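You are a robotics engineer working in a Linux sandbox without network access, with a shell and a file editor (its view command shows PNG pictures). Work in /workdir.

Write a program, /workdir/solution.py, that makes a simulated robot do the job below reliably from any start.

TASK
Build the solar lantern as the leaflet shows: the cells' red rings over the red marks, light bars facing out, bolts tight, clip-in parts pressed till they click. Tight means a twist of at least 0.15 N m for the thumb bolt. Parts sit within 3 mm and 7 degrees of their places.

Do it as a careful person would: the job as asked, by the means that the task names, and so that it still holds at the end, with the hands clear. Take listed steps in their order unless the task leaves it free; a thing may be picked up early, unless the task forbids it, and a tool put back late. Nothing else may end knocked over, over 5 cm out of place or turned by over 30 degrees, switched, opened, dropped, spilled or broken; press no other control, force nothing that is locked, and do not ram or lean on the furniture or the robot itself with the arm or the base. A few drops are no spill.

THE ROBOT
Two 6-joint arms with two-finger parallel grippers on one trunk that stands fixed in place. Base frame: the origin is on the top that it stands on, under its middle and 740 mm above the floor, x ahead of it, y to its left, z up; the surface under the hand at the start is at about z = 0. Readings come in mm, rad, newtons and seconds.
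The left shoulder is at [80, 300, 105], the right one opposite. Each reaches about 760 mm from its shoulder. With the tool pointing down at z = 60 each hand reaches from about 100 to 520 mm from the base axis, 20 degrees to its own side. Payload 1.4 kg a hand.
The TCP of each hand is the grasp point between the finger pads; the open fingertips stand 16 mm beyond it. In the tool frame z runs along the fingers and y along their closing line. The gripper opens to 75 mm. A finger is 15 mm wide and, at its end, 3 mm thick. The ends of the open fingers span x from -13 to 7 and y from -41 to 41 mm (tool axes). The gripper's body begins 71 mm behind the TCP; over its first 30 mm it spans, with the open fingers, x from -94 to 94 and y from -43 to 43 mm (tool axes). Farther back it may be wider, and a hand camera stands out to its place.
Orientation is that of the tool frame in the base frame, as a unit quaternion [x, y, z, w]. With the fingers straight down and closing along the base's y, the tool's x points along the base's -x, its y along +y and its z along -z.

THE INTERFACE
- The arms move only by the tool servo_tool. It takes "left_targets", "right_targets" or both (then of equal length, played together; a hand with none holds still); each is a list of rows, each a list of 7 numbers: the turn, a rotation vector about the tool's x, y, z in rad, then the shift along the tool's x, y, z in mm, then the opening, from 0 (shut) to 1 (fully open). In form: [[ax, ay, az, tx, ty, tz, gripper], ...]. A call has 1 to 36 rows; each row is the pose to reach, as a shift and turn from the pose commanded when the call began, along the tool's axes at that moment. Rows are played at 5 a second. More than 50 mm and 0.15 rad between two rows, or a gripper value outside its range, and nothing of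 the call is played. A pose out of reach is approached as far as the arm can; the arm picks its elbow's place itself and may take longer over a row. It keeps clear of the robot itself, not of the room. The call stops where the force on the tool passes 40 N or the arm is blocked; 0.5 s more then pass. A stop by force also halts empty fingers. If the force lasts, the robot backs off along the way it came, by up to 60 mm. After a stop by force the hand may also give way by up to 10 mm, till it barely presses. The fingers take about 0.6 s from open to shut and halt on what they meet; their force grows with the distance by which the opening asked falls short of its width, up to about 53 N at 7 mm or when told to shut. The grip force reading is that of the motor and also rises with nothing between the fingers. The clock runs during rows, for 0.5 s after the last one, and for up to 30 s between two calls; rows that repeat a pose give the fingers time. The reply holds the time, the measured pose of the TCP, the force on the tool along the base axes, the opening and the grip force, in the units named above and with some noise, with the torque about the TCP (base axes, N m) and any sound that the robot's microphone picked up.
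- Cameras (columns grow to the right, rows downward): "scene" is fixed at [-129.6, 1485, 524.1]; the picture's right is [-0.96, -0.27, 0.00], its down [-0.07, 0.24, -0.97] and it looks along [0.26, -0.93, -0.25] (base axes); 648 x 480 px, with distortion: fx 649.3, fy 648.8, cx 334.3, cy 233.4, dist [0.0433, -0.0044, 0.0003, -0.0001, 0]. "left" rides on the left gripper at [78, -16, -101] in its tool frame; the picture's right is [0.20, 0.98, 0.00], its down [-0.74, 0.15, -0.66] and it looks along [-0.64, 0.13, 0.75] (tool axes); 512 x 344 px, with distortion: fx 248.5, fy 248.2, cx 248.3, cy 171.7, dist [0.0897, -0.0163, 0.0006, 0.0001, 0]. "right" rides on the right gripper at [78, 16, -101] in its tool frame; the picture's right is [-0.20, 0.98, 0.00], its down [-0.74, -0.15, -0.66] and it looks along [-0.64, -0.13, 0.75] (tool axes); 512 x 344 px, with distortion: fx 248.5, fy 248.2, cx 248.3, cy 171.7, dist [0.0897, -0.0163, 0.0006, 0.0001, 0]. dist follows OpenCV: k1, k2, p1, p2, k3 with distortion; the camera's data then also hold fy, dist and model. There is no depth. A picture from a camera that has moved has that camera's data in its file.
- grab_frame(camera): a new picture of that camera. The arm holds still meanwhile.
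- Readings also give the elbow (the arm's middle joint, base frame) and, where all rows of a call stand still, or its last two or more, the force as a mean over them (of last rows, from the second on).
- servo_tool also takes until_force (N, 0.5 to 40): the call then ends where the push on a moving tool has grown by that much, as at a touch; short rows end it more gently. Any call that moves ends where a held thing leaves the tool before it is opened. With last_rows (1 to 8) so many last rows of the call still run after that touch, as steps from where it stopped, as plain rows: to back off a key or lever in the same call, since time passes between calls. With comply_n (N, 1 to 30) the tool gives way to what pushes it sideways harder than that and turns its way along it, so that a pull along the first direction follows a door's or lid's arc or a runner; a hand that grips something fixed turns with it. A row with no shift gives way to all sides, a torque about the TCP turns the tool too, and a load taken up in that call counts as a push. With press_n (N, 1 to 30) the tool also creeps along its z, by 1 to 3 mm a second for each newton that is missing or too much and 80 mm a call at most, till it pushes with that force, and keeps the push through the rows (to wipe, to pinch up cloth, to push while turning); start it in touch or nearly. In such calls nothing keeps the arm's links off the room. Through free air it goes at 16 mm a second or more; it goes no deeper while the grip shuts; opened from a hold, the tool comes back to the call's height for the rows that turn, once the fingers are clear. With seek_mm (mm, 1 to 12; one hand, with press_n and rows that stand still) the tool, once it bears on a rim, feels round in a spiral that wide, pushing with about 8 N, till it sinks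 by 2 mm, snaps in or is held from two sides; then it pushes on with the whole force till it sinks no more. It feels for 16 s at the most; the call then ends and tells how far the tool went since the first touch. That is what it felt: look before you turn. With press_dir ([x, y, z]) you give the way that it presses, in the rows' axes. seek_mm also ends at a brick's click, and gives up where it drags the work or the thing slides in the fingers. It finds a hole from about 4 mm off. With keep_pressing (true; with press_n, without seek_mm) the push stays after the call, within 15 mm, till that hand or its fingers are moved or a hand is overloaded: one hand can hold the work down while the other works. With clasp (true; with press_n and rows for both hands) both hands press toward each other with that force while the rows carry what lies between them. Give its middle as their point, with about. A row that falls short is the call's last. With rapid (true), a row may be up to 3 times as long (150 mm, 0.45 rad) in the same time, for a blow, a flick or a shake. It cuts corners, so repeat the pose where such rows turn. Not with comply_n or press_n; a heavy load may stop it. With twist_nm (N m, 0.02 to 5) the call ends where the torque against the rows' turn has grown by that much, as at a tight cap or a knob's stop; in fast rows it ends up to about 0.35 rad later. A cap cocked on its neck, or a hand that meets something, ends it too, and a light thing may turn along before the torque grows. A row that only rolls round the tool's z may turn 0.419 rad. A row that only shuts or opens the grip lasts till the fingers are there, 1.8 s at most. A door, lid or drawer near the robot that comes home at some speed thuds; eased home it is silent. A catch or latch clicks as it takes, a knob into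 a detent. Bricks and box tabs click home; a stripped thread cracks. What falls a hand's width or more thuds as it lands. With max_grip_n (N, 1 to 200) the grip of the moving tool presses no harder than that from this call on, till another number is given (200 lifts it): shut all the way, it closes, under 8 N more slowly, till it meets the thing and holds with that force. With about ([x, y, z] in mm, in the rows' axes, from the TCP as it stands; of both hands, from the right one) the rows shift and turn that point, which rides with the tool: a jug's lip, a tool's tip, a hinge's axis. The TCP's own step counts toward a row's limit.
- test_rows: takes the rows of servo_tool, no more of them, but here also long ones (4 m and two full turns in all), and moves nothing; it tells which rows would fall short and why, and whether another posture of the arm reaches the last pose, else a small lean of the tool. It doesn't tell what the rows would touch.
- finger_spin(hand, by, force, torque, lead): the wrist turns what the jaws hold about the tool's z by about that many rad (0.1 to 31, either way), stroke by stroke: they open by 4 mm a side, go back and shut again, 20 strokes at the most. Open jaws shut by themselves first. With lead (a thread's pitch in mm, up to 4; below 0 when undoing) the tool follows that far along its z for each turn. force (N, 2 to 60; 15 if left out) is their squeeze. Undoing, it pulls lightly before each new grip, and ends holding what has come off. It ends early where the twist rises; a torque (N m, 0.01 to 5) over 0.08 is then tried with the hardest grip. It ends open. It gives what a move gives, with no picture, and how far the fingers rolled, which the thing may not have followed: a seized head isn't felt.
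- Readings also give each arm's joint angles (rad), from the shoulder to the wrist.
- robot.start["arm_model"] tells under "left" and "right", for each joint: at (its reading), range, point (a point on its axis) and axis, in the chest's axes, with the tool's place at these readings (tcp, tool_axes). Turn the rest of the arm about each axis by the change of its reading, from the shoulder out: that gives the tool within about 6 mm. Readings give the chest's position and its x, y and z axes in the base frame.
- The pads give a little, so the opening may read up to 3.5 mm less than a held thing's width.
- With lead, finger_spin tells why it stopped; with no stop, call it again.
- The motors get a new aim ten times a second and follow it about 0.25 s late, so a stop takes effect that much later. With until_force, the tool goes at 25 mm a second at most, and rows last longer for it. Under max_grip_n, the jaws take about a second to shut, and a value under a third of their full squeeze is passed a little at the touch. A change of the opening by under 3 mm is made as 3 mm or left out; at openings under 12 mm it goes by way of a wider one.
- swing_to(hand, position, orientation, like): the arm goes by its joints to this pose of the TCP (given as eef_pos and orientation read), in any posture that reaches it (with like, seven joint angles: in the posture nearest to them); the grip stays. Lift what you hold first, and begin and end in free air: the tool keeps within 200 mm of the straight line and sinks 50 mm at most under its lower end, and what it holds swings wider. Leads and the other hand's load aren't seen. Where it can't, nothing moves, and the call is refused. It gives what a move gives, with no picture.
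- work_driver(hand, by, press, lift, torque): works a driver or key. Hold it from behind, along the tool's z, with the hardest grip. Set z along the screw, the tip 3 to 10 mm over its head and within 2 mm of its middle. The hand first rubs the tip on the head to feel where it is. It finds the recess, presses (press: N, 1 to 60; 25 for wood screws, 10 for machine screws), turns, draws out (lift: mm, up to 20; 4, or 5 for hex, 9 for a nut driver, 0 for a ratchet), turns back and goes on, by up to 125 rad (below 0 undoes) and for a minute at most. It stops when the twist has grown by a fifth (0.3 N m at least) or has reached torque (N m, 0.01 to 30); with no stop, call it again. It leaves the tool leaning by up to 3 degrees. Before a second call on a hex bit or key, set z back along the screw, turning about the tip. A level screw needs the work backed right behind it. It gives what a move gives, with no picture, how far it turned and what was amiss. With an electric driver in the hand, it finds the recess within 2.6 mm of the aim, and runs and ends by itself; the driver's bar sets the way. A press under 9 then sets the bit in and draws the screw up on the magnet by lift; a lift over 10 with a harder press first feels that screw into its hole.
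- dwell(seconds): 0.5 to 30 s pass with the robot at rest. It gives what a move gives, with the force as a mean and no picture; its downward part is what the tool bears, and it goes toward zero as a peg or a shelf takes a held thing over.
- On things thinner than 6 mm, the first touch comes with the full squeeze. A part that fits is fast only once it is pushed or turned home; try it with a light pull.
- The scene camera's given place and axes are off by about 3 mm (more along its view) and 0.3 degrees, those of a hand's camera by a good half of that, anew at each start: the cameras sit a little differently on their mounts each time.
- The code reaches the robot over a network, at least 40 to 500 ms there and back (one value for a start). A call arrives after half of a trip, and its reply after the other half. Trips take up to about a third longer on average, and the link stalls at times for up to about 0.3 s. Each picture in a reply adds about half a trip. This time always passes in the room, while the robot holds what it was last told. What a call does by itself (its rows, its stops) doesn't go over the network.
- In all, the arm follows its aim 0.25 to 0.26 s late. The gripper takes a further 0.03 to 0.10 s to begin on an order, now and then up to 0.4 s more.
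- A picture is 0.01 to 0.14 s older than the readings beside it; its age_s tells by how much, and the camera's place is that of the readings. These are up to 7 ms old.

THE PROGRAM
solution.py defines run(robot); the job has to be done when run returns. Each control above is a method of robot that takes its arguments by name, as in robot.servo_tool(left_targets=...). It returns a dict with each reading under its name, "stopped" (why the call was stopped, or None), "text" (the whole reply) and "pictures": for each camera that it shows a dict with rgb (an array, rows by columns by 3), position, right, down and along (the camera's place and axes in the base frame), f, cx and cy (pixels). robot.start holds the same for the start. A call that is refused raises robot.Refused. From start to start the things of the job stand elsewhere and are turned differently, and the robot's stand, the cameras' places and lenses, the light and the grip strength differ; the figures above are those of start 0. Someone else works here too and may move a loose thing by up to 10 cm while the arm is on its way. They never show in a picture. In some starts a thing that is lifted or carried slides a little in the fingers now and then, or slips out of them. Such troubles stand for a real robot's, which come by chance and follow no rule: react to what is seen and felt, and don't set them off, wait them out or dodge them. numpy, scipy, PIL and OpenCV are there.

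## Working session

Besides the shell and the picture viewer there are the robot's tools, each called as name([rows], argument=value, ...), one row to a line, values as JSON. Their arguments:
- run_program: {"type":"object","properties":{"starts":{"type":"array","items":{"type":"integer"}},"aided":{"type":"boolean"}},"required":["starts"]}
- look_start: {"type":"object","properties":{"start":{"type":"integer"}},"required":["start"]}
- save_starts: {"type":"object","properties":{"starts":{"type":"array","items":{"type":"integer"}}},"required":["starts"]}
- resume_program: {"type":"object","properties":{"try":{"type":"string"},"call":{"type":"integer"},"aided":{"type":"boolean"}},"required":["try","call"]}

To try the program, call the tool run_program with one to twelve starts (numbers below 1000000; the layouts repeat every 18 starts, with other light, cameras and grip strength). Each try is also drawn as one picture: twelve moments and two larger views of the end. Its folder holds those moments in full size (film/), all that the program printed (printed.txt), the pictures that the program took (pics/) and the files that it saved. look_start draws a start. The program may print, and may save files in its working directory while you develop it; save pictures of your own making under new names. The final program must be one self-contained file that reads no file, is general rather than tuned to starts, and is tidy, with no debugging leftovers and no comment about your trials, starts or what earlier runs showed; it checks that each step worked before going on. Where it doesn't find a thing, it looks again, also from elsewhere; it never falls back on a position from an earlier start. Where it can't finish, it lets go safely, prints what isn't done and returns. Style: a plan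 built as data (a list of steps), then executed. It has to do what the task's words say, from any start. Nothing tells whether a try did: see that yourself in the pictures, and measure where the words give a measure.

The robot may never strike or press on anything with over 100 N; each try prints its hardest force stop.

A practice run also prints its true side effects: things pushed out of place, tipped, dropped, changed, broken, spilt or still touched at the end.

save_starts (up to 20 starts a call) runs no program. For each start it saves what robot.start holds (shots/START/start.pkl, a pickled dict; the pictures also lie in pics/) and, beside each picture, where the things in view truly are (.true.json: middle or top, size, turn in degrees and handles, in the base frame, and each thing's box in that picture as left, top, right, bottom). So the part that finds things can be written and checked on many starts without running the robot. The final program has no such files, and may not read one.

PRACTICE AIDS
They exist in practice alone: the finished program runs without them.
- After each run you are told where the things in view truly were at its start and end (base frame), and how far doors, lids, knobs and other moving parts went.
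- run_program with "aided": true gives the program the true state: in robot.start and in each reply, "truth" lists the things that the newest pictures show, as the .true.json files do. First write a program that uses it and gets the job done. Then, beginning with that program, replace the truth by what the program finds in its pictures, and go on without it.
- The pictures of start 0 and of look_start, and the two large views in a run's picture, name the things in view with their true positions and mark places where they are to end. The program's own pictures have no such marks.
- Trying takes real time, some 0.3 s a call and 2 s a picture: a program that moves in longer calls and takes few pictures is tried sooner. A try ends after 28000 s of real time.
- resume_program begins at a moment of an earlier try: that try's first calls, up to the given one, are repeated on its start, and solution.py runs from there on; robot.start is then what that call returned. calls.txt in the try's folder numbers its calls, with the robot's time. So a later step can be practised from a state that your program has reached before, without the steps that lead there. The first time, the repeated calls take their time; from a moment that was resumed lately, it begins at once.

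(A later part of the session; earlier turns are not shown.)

View /tmp/a.png

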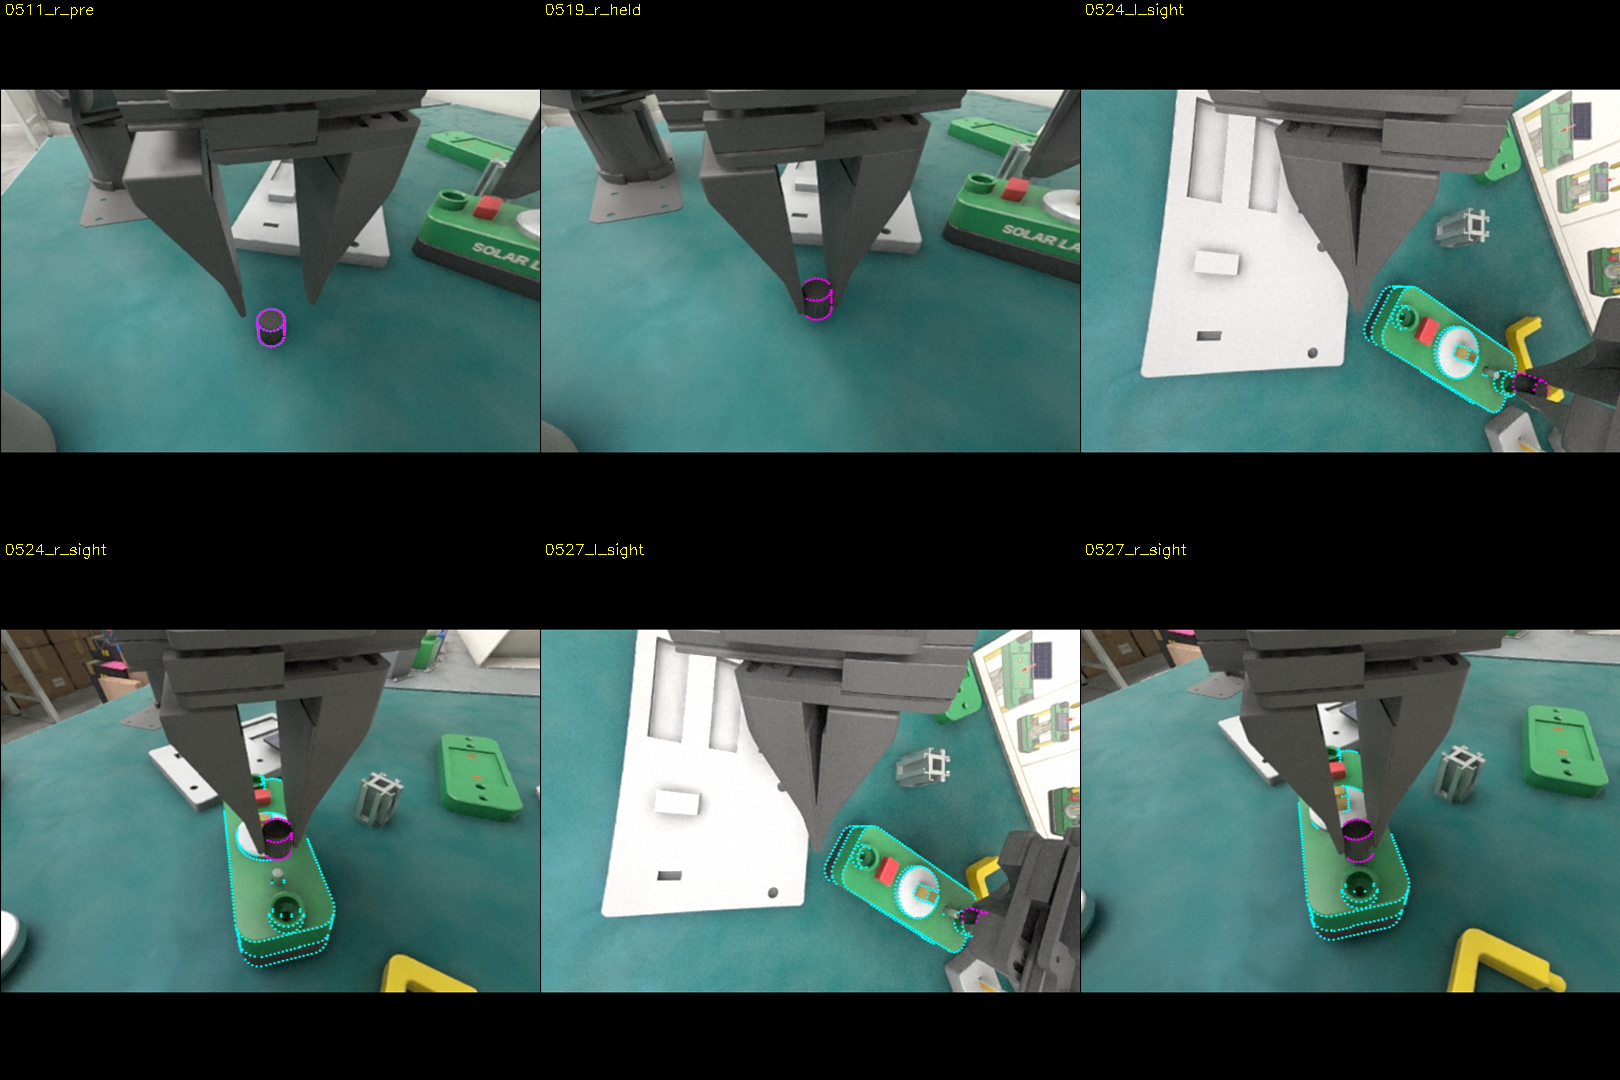

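```bash
cd /workdir; wc -l src/* dev/*; ls runs | tail -5
```

```text
      105 src/10_geom.py
      229 src/20_solids.py
      264 src/30_vision.py
      108 src/35_parts.py
      107 src/40_kinematics.py
      125 src/45_belief.py
      194 src/50_arm.py
      245 src/55_eyes.py
       76 src/57_clutter.py
      167 src/60_room.py
      246 src/65_grasps.py
      188 src/70_bench.py
      117 src/75_hands.py
       39 src/78_sites.py
       22 src/80_plan.py
       90 src/83_fitting.py
      150 src/85_build.py
       58 dev/all.py
   296818 dev/b5.pkl
       25 dev/base0.py
       54 dev/dbg.py
        7 dev/ed.py
       41 dev/m1.py
        7 dev/mk.sh
       20 dev/ov.py
       14 dev/pecks.py
       16 dev/rec.py
       19 dev/sheet.py
       38 dev/t_find.py
       25 dev/t_plan.py
       13 dev/t_site.py
      132 dev/tools.py
      100 dev/x_base.py
       22 dev/x_land.py
       11 dev/x_run.py
       16 dev/x_survey.py
   299908 total
012_start0
013_start0
014_start0
015_start0
016_start0
```

```bash
cd /workdir; cat src/10_* src/20_* src/35_*
```

```text
import copy
import functools
import itertools
import re
from collections import namedtuple

import cv2
import numpy as np
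from scipy.linalg import block_diag
from scipy.ndimage import distance_transform_edt, gaussian_filter1d, map_coordinates
from scipy.sparse.csgraph import dijkstra
from scipy.spatial import ConvexHull
from scipy.spatial.transform import Rotation

# ---------------------------------------------------------------- geometry
# Lengths are in mm. Poses are 4 x 4 matrices. Twists are (shift, turn in rad).

DEG = np.pi / 180
EX, EY, EZ = np.eye(3)


def turn(vector):
    return cv2.Rodrigues(np.asarray(vector, float))[0]


def turn_of(rotation):
    return Rotation.from_matrix(rotation).as_rotvec()


def pose(rotation=None, at=(0, 0, 0)):
    out = np.eye(4)
    if rotation is not None:
        out[:3, :3] = rotation
    out[:3, 3] = at
    return out


def shift(x=0.0, y=0.0, z=0.0):
    return pose(at=(x, y, z))


def rot_x(degrees):
    return pose(turn(EX * degrees * DEG))


def rot_y(degrees):
    return pose(turn(EY * degrees * DEG))


def rot_z(degrees):
    return pose(turn(EZ * degrees * DEG))


def inv(m):
    return pose(m[:3, :3].T, -m[:3, :3].T @ m[:3, 3])


def apply(m, points):
    return np.asarray(points, float) @ m[:3, :3].T + m[:3, 3]


def carried(poses, balls):
    """Balls (x, y, z, radius) as each of the poses carries them."""
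    balls = np.asarray(balls, float)
    points = balls[..., :3] @ np.swapaxes(poses[..., :3, :3], -1, -2) + poses[..., None, :3, 3]
    return np.concatenate([points, np.broadcast_to(balls[..., 3:], points.shape[:-1] + (1,))], -1)


def step_of(twist):
    return pose(turn(twist[3:]), twist[:3])


def twist_of(m):
    return np.r_[m[:3, 3], turn_of(m[:3, :3])]


def adjoint(m):
    """Maps a twist in the frame m to the frame that m is given in."""
    out = np.zeros((6, 6))
    out[:3, :3] = out[3:, 3:] = m[:3, :3]
    out[:3, 3:] = np.cross(m[:3, 3], m[:3, :3].T).T
    return out


def blend(a, b, share):
    step = turn_of(a[:3, :3].T @ b[:3, :3]) * share
    return pose(a[:3, :3] @ turn(step), a[:3, 3] + share * (b[:3, 3] - a[:3, 3]))


def norm(vectors):
    return np.linalg.norm(vectors, axis=-1)


def unit(vectors):
    return vectors / np.maximum(norm(vectors), 1e-9)[..., None]


def yaw_of(m):
    return np.arctan2(m[1, 0], m[0, 0]) / DEG


def wrap(degrees):
    return (degrees + 180) % 360 - 180


# ---------------------------------------------------------------- solids

COLOURS = {
    'table': (40, 98, 93), 'finger': (58, 58, 58), 'black': (62, 58, 58), 'dark': (18, 18, 18),
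    'green': (65, 165, 85), 'white': (225, 225, 225), 'brass': (190, 160, 85), 'red': (215, 65, 68),
    'purple': (165, 105, 210), 'blue': (45, 105, 200), 'steel': (185, 187, 182), 'yellow': (230, 203, 58),
    'grey': (170, 170, 170), 'tray': (215, 215, 215), 'navy': (62, 58, 92), 'copper': (215, 120, 60),
    'amber': (215, 165, 50), 'glass': (160, 168, 163), 'alloy': (195, 195, 188),
}
SHINY = {'steel': (0.36, 0.6, 0.58), 'glass': (0.57, 0.69, 0.69), 'alloy': (0.37, 0.46, 0.46),
         'yellow': (0.72, 0.68, 0.45)}


class Prism:
    """A box with rounded upright edges; with the full radius it is a cylinder. Holes are prisms too."""

    def __init__(self, paint, length, width, z0, z1, radius=0.0, x=0.0, y=0.0, frame=None, holes=(), light=1.0):
        self.half = np.array([length / 2, width / 2, (z1 - z0) / 2])
        self.radius = radius
        self.frame = (np.eye(4) if frame is None else frame) @ shift(x, y, (z0 + z1) / 2)
        self.back = inv(self.frame)
        self.holes = list(holes)
        self.colour = np.array(COLOURS[paint]) * light
        self.side_light = np.array(SHINY.get(paint, (0.56, 0.58, 0.58)))

    def span(self, origin, rays):
        """Where each ray enters and leaves."""
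        o, d = apply(self.back, origin), rays @ self.back[:3, :3].T
        d = np.where(np.abs(d) < 1e-9, 1e-9, d)

        def slab(axis, half):
            middle, reach = -o[axis] / d[:, axis], half / np.abs(d[:, axis])
            return middle - reach, middle + reach

        def box(hx, hy):
            (a, b), (c, e) = slab(0, hx), slab(1, hy)
            near, far = np.maximum(a, c), np.minimum(b, e)
            return np.where(near < far, near, np.inf), np.where(near < far, far, -np.inf)

        def disc(cx, cy):
            a = d[:, 0] ** 2 + d[:, 1] ** 2
            middle = -((o[0] - cx) * d[:, 0] + (o[1] - cy) * d[:, 1]) / a
            square = middle ** 2 - ((o[0] - cx) ** 2 + (o[1] - cy) ** 2 - self.radius ** 2) / a
            reach = np.where(square > 0, np.sqrt(np.abs(square)), -np.inf)
            return middle - reach, middle + reach

        (hx, hy, hz), r = self.half, self.radius
        if r == 0:
            pieces = [box(hx, hy)]
        elif max(hx, hy) - r < 1e-6:
            pieces = [disc(0, 0)]
        else:
            pieces = [box(hx, hy - r), box(hx - r, hy)]
            pieces += [disc(a * (hx - r), b * (hy - r)) for a in (-1, 1) for b in (-1, 1)]
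        near, far = slab(2, hz)
        return (np.maximum(near, np.min([p[0] for p in pieces], 0)),
                np.minimum(far, np.max([p[1] for p in pieces], 0)))

    def distance(self, points):
        over = np.abs(apply(self.back, points)) - self.half + (self.radius, self.radius, 0)
        flat = norm(np.maximum(over[:, :2], 0)) + np.minimum(over[:, :2].max(1), 0) - self.radius
        both = np.c_[flat, over[:, 2]]
        return norm(np.maximum(both, 0)) + np.minimum(both.max(1), 0)

    def normal(self, points):
        local = apply(self.back, points)
        over = np.abs(local) - self.half + (self.radius, self.radius, 0)
        side = np.maximum(over[:, :2], 0) if self.radius else over[:, :2] >= over[:, 1::-1]
        out = np.c_[unit(side * 1.0), np.zeros(len(local))]
        out[over[:, 2] > -1e-4] = EZ
        return (out * np.sign(local)) @ self.frame[:3, :3].T

    def edge_marks(self, eye, pitch):
        """Points on the rims and upright outlines: corner shares (3), rounding normal (2), tangent (3), edge."""
        (hx, hy, hz), r = self.half, self.radius
        eye = apply(self.back, eye)
        lines = []

        def spread(length):
            count = max(1, int(length / pitch))
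            return (np.arange(count) + 0.5) / count * 2 - 1

        def add(*columns):
            lines.append(np.column_stack(np.broadcast_arrays(*columns, len(lines))))

        for end in (-1, 1):
            for side in (-1, 1):
                if hx - r > 0.5:
                    add(spread(2 * (hx - r)) * (1 - 0.5 / hx), side, end, 0, side, 1, 0, 0)
                if hy - r > 0.5:
                    add(side, spread(2 * (hy - r)) * (1 - 0.5 / hy), end, side, 0, 0, 1, 0)
        for a, b in itertools.product((-1, 1), repeat=2):
            if r == 0:
                add(a, b, spread(2 * hz), 0, 0, 0, 0, 1)
                continue
            angle = (spread(r * np.pi / 2) + 1) * np.pi / 4
            nx, ny = a * np.cos(angle), b * np.sin(angle)
            for end in (-1, 1):
                add(a, b, end, nx, ny, -ny, nx, 0)
            toward = eye[:2] - (a * (hx - r), b * (hy - r))
            for way in (-1, 1):
                angle = np.arctan2(toward[1], toward[0]) + way * np.arccos(min(1.0, r / max(norm(toward), 1e-6)))
                if np.cos(angle) * a >= 0 and np.sin(angle) * b >= 0:
                    add(a, b, spread(2 * hz), np.cos(angle), np.sin(angle), 0, 0, 1)
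        return np.vstack(lines)

    def points_at(self, marks):
        local = marks[:, :3] * (self.half - (self.radius, self.radius, 0))
        local[:, :2] += marks[:, 3:5] * self.radius
        return apply(self.frame, local)

    def moved(self, place):
        twin = copy.copy(self)
        twin.frame = place @ self.frame
        twin.back = inv(twin.frame)
        twin.holes = [hole.moved(place) for hole in self.holes]
        return twin

    def corners(self):
        signs = np.array(list(itertools.product((-1, 1), repeat=3)))
        return apply(self.frame, signs * self.half)


def rod(paint, diameter, z0, z1, **more):
    return Prism(paint, diameter, diameter, z0, z1, diameter / 2, **more)


class Hull:
    """A convex solid through given points; it only hides what lies behind it."""

    holes = ()

    def __init__(self, paint, points):
        self.points = np.array(points, float)
        self.planes = np.unique(np.round(ConvexHull(self.points).equations, 6), axis=0)
        self.colour = np.array(COLOURS[paint], float)
        self.side_light = np.full(3, 0.8)

    def span(self, origin, rays):
        slope = rays @ self.planes[:, :3].T
        cross = -(self.planes[:, :3] @ origin + self.planes[:, 3]) / np.where(np.abs(slope) < 1e-9, 1e-9, slope)
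        return np.where(slope < 0, cross, -np.inf).max(1), np.where(slope >= 0, cross, np.inf).min(1)

    def distance(self, points):
        return (points @ self.planes[:, :3].T + self.planes[:, 3]).max(1)

    def normal(self, points):
        return self.planes[(points @ self.planes[:, :3].T + self.planes[:, 3]).argmax(1), :3]

    def corners(self):
        return self.points


class Shape:
    """A rigid union of solids."""

    def __init__(self, *solids):
        self.solids = solids
        self.pieces = [piece for solid in solids for piece in (solid, *solid.holes)]
        corners = np.vstack([solid.corners() for solid in solids])
        self.low, self.high = corners.min(0), corners.max(0)
        self.middle = (self.low + self.high) / 2
        self.box = Prism('dark', *(self.high - self.low)[:2], self.low[2], self.high[2], 0, *self.middle[:2])
        self.reach = norm(self.high - self.middle)

    def cast(self, origin, rays):
        """Depth, piece and normal of the first hit of each ray."""
        depth, piece = np.full(len(rays), np.inf), np.full(len(rays), -1)
        near, far = self.box.span(origin, rays)
        inside = np.flatnonzero((near < far) & (far > 0))
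        for solid in self.solids if len(inside) else ():
            near, far = solid.span(origin, rays[inside])
            met = (near < far) & (near > 0) & (near < depth[inside])
            if not met.any():
                continue
            rows, near, far = inside[met], near[met], far[met]
            first = self.pieces.index(solid)
            which = np.full(len(rows), first)
            gaps = [hole.span(origin, rays[rows]) for hole in solid.holes]
            for number, (start, end) in 2 * list(enumerate(gaps)):
                through = (start <= near + 1e-3) & (end > near)
                near, which = np.where(through, end, near), np.where(through, first + 1 + number, which)
            hit = (near < far - 1e-3) & (near < depth[rows])
            depth[rows[hit]], piece[rows[hit]] = near[hit], which[hit]
        normal = np.zeros((len(rays), 3))
        for number in np.unique(piece[piece >= 0]):
            rows = piece == number
            face = self.pieces[number].normal(origin + rays[rows] * depth[rows, None])
            normal[rows] = -face * np.sign((face * rays[rows]).sum(1))[:, None]
        return depth, piece, normal

    def distance(self, points):
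        return np.min([np.max([solid.distance(points), *[-hole.distance(points) for hole in solid.holes]], 0)
                       for solid in self.solids], 0)

    def skin(self):
        """Points along the solids' edges, about 6 mm apart."""
        points = np.vstack([solid.points_at(solid.edge_marks(eye, 3.0)) for solid in self.solids
                            for eye in 1000 * np.eye(3)])
        points = points[self.distance(points) < 0.1]
        return points[np.unique(np.rint(points / 6), axis=0, return_index=True)[1]]

    def floor(self, rotation):
        """How far the lowest point lies under the origin when the shape is turned so."""
        points = np.vstack([solid.points_at(solid.edge_marks(1000 * EZ, 1.0)) for solid in self.solids])
        return -(points[self.distance(points) < 0.1] @ rotation[2, :3]).min()


def trace(scene, origin, rays):
    """Depth, colour and owner (-1: the bench) that rays meet in a list of (shape, pose)."""
    depth = np.where(rays[:, 2] < -1e-3, -origin[2] / np.minimum(rays[:, 2], -1e-3), 3000.0)
    colour = np.tile(np.array(COLOURS['table'], float), (len(rays), 1))
    owner = np.full(len(rays), -1)
    for number, (shape, place) in enumerate(scene):
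        toward = apply(place, shape.middle) - origin
        rows = np.flatnonzero(toward @ toward - np.maximum(rays @ toward, 0) ** 2 < shape.reach ** 2)
        if not len(rows):
            continue
        found, piece, normal = shape.cast(apply(inv(place), origin), rays[rows] @ place[:3, :3])
        hit = np.isfinite(found) & ((found < depth[rows]) | (owner[rows] < 0))
        rows, piece = rows[hit], piece[hit]
        up = np.clip(normal[hit] @ place[2, :3], -0.4, 1)[:, None]
        base = np.array([p.colour for p in shape.pieces])[piece]
        side = np.array([p.side_light for p in shape.pieces])[piece]
        depth[rows], colour[rows], owner[rows] = found[hit], base * (side + (1 - side) * up), number
    return depth, colour, owner


# ---------------------------------------------------------------- the kit

def foot_shape(marks=()):
    """The foot; marks are the x and y of its red marks."""
    pockets = [Prism('black', 67.6, 19.1, 5.7, 20, x=CELL_X, y=y, light=0.75) for y in CELL_YS]
    pockets.append(Prism('black', 23.6, 41.6, 12.2, 20, x=38, light=0.85))
    return Shape(
        Prism('black', 140, 56, 0, 15, 12.2, holes=pockets),
        *[rod('brass', 11, 15, 20, x=x, holes=[rod('dark', 6, 10, 25, x=x)]) for x in BOLT_XS],
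        *[Prism('steel', 1, 8, 5.7, 15.2, x=CELL_X + end, y=y) for y in CELL_YS for end in (-33.5, 33.5)],
        *[Prism('red', 13.5, 16.3, 1, 5.9, x=x, y=y) for x, y in marks])


def deck_shape():
    holes = [Prism('grey', 5.8, 13.4, 13.5, 30, x=-38, light=0.4), rod('dark', 7.4, -1, 30, x=38)]
    holes += [rod('green', 5.8, -1, 30, x=x, light=0.25) for x in BOLT_XS]
    return Shape(
        Prism('green', 140, 56, 0, 20.4, 12.4, holes=holes),
        rod('white', 42.3, 20.4, 24.7), Prism('brass', 9.7, 9.7, 24.7, 39),
        *[rod('green', 19, 20.4, 28.1, x=x, holes=[rod('green', 14.6, 10, 40, x=x, light=0.6)]) for x in BOLT_XS])


def core_shape():
    slots = [Prism('alloy', 18.4, 5.6, 0, 38, y=11.9, frame=rot_z(side),
                   holes=[Prism('alloy', 15.1, 3.9, 2, 39, y=11.05, frame=rot_z(side), light=0.8),
                          Prism('alloy', 8.7, 6, 2, 39, y=15, frame=rot_z(side), light=0.8)])
             for side in range(0, 360, 90)]
    return Shape(Prism('alloy', 18.3, 18.3, 0, 38, holes=[Prism('dark', 10.3, 10.3, -1, 39, light=3)]), *slots)


def roof_shape():
    holes = [Prism('green', 67.4, 45.1, 14.4, 20, light=0.85)]
    holes += [rod('green', 7.7, -1, 20, x=x, light=0.25) for x in (-42, 42)]
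    holes += [rod('green', 6, -1, 20, x=x, light=0.25) for x in BOLT_XS]
    return Shape(Prism('green', 140, 56, 0, 16, 12, holes=holes),
                 *[Prism('copper', 6.5, 8.5, 13, 14.5, x=x) for x in (-22, 22)])


def handle_shape():
    flat = rot_x(90)
    gaps = [Prism('yellow', 71.6, 50.3, -20, 20, 2, y=5.15, frame=flat), Prism('yellow', 120, 30, -30, 0)]
    return Shape(Prism('yellow', 94.4, 59.8, -6.1, 6.1, 8.2, y=9.9, frame=flat, holes=gaps),
                 *[rod('yellow', 7, -7.6, 0, x=x) for x in (-42, 42)])


def tray_shape():
    holes = [Prism('dark', 67.8, 18.7, 7, 20, x=-52.3, y=y, light=3) for y in (-44.6, -8.4)]
    holes += [rod('dark', 7.8, 3, 20, x=x, y=38.5, light=3) for x in (2.3, 86.3)]
    holes.append(Prism('dark', 6, 13.5, 3, 20, x=72.5, y=-31.8, light=3))
    return Shape(Prism('tray', 192.6, 128.5, 0, 12.6, 4, holes=holes))


CELL_X, CELL_YS, MARK_OFFSET, BOLT_XS = -10.2, (-11.1, 11.1), 24.6, (-60, 60)
SHAPES = {
    'foot': foot_shape(),
    'cell': Shape(rod('purple', 18.4, -32.5, 32.5, frame=rot_y(90)), rod('red', 18.5, 18.2, 27, frame=rot_y(90))),
    'board': Shape(Prism('blue', 22, 40, 0, 2), Prism('steel', 13, 13, 2, 10, light=1.15), rod('steel', 5.9, 10, 34),
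                   *[Prism('black', 7, 7, 2, 3.3, x=-4 * side, y=13 * side) for side in (-1, 1)]),
    'deck': deck_shape(),
    'stopper': Shape(Prism('red', 12, 20, 5.8, 14), Prism('red', 5.6, 12.8, 0, 5.8)),
    'knob': Shape(rod('black', 15.4, 0, 15)),
    'core': core_shape(),
    'bar': Shape(Prism('steel', 12, 3, 0, 52), Prism('amber', 7.2, 0.2, 3, 48.3, y=-1.5)),
    'globe': Shape(rod('glass', 49.2, 0, 74, holes=[rod('glass', 43.4, -1, 75)])),
    'disc': Shape(rod('steel', 49, 9, 17), rod('steel', 38, 0, 9)),
    'pillar': Shape(rod('yellow', 14, 0, 88, holes=[rod('yellow', 6, -1, 90, light=0.3)])),
    'roof': roof_shape(),
    'bolt': Shape(rod('black', 21.3, 127.8, 140), rod('steel', 4.9, 0, 127.8, light=0.8)),
    'panel': Shape(Prism('navy', 66, 44, 0, 3.8)),
    'handle': handle_shape(),
    'tray': tray_shape(),
    'bar rack': Shape(Prism('grey', 170.4, 44, 0, 17.6, 3)),
    'pillar rack': Shape(Prism('grey', 192.6, 56, 0, 31.6, 3)),
}

SEATS = {  # where the parts are kept in their holders
    'tray': [('cell', shift(-52.3, -44.8, 16.4)), ('cell', shift(-52.3, -8.6, 16.4) @ rot_z(180)),
             ('board', shift(24, -32, 20.4)), ('panel', shift(-52.3, 38.4, 20))],
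    'bar rack': [('bar', shift(x, 0, 3)) for x in (-63, -21, 21, 63)],
    'pillar rack': [('pillar', shift(-75, 0, 10)), ('pillar', shift(-27, 0, 10)),
                    ('bolt', shift(24, 0, 4)), ('bolt', shift(76, 0, 4))],
}
SPARE_SEATS = {'handle': shift(44.3, 38.5, 12.6), 'stopper': shift(72.5, -31.8, 6.8)}  # in the tray
UPRIGHT, OVER, ON_SIDE, ON_END = np.eye(4), rot_x(180), rot_x(90), rot_y(90)

# How a kind is found: its telling colour, the place and area (mm2) of that colour, in how many turns about z
# it looks the same (0: it is round), and the ways in which it can lie on the bench, the usual one first.
Looks = namedtuple('Looks', 'paint spot area turns rests')
LOOKS = {
    'deck': Looks('green', (0, 0, 15), 6500, 1, [UPRIGHT, OVER]),
    'foot': Looks('black', (0, 0, 12), 6500, 1, [UPRIGHT]),
    'roof': Looks('green', (0, 0, 12), 7000, 2, [UPRIGHT, OVER]),
    'tray': Looks('purple', (-52.3, -26.7, 18), 900, 1, [UPRIGHT]),
    'pillar rack': Looks('yellow', (-51, 0, 65), 750, 1, [UPRIGHT]),
    'bar rack': Looks('grey', (0, 0, 14), 6000, 1, [UPRIGHT]),
    'handle': Looks('yellow', (0, 0, 26), 2000, 2, [ON_SIDE]),
    'disc': Looks('grey', (0, 0, 16), 1500, 0, [UPRIGHT, OVER]),
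    'globe': Looks('glass', (0, 0, 37), 2500, 0, [UPRIGHT, ON_END]),
    'core': Looks('grey', (0, 0, 28), 350, 4, [UPRIGHT, ON_END]),
    'stopper': Looks('red', (0, 0, 8), 300, 2, [ON_END, OVER, UPRIGHT, ON_SIDE]),
    'knob': Looks('black', (0, 0, 8), 260, 0, [UPRIGHT, ON_END]),
    'cell': Looks('purple', (-7, 0, 0), 900, 1, [UPRIGHT]),
    'board': Looks('blue', (0, 0, 2), 400, 2, [UPRIGHT]),
    'bar': Looks('yellow', (0, 0, 26), 300, 1, [rot_x(-90), ON_SIDE]),
    'pillar': Looks('yellow', (0, 0, 44), 1100, 0, [ON_END, UPRIGHT]),
    'bolt': Looks('black', (0, 0, 134), 330, 0, [rot_y(86.3)]),
    'panel': Looks('navy', (0, 0, 3), 2200, 2, [UPRIGHT]),
}
```

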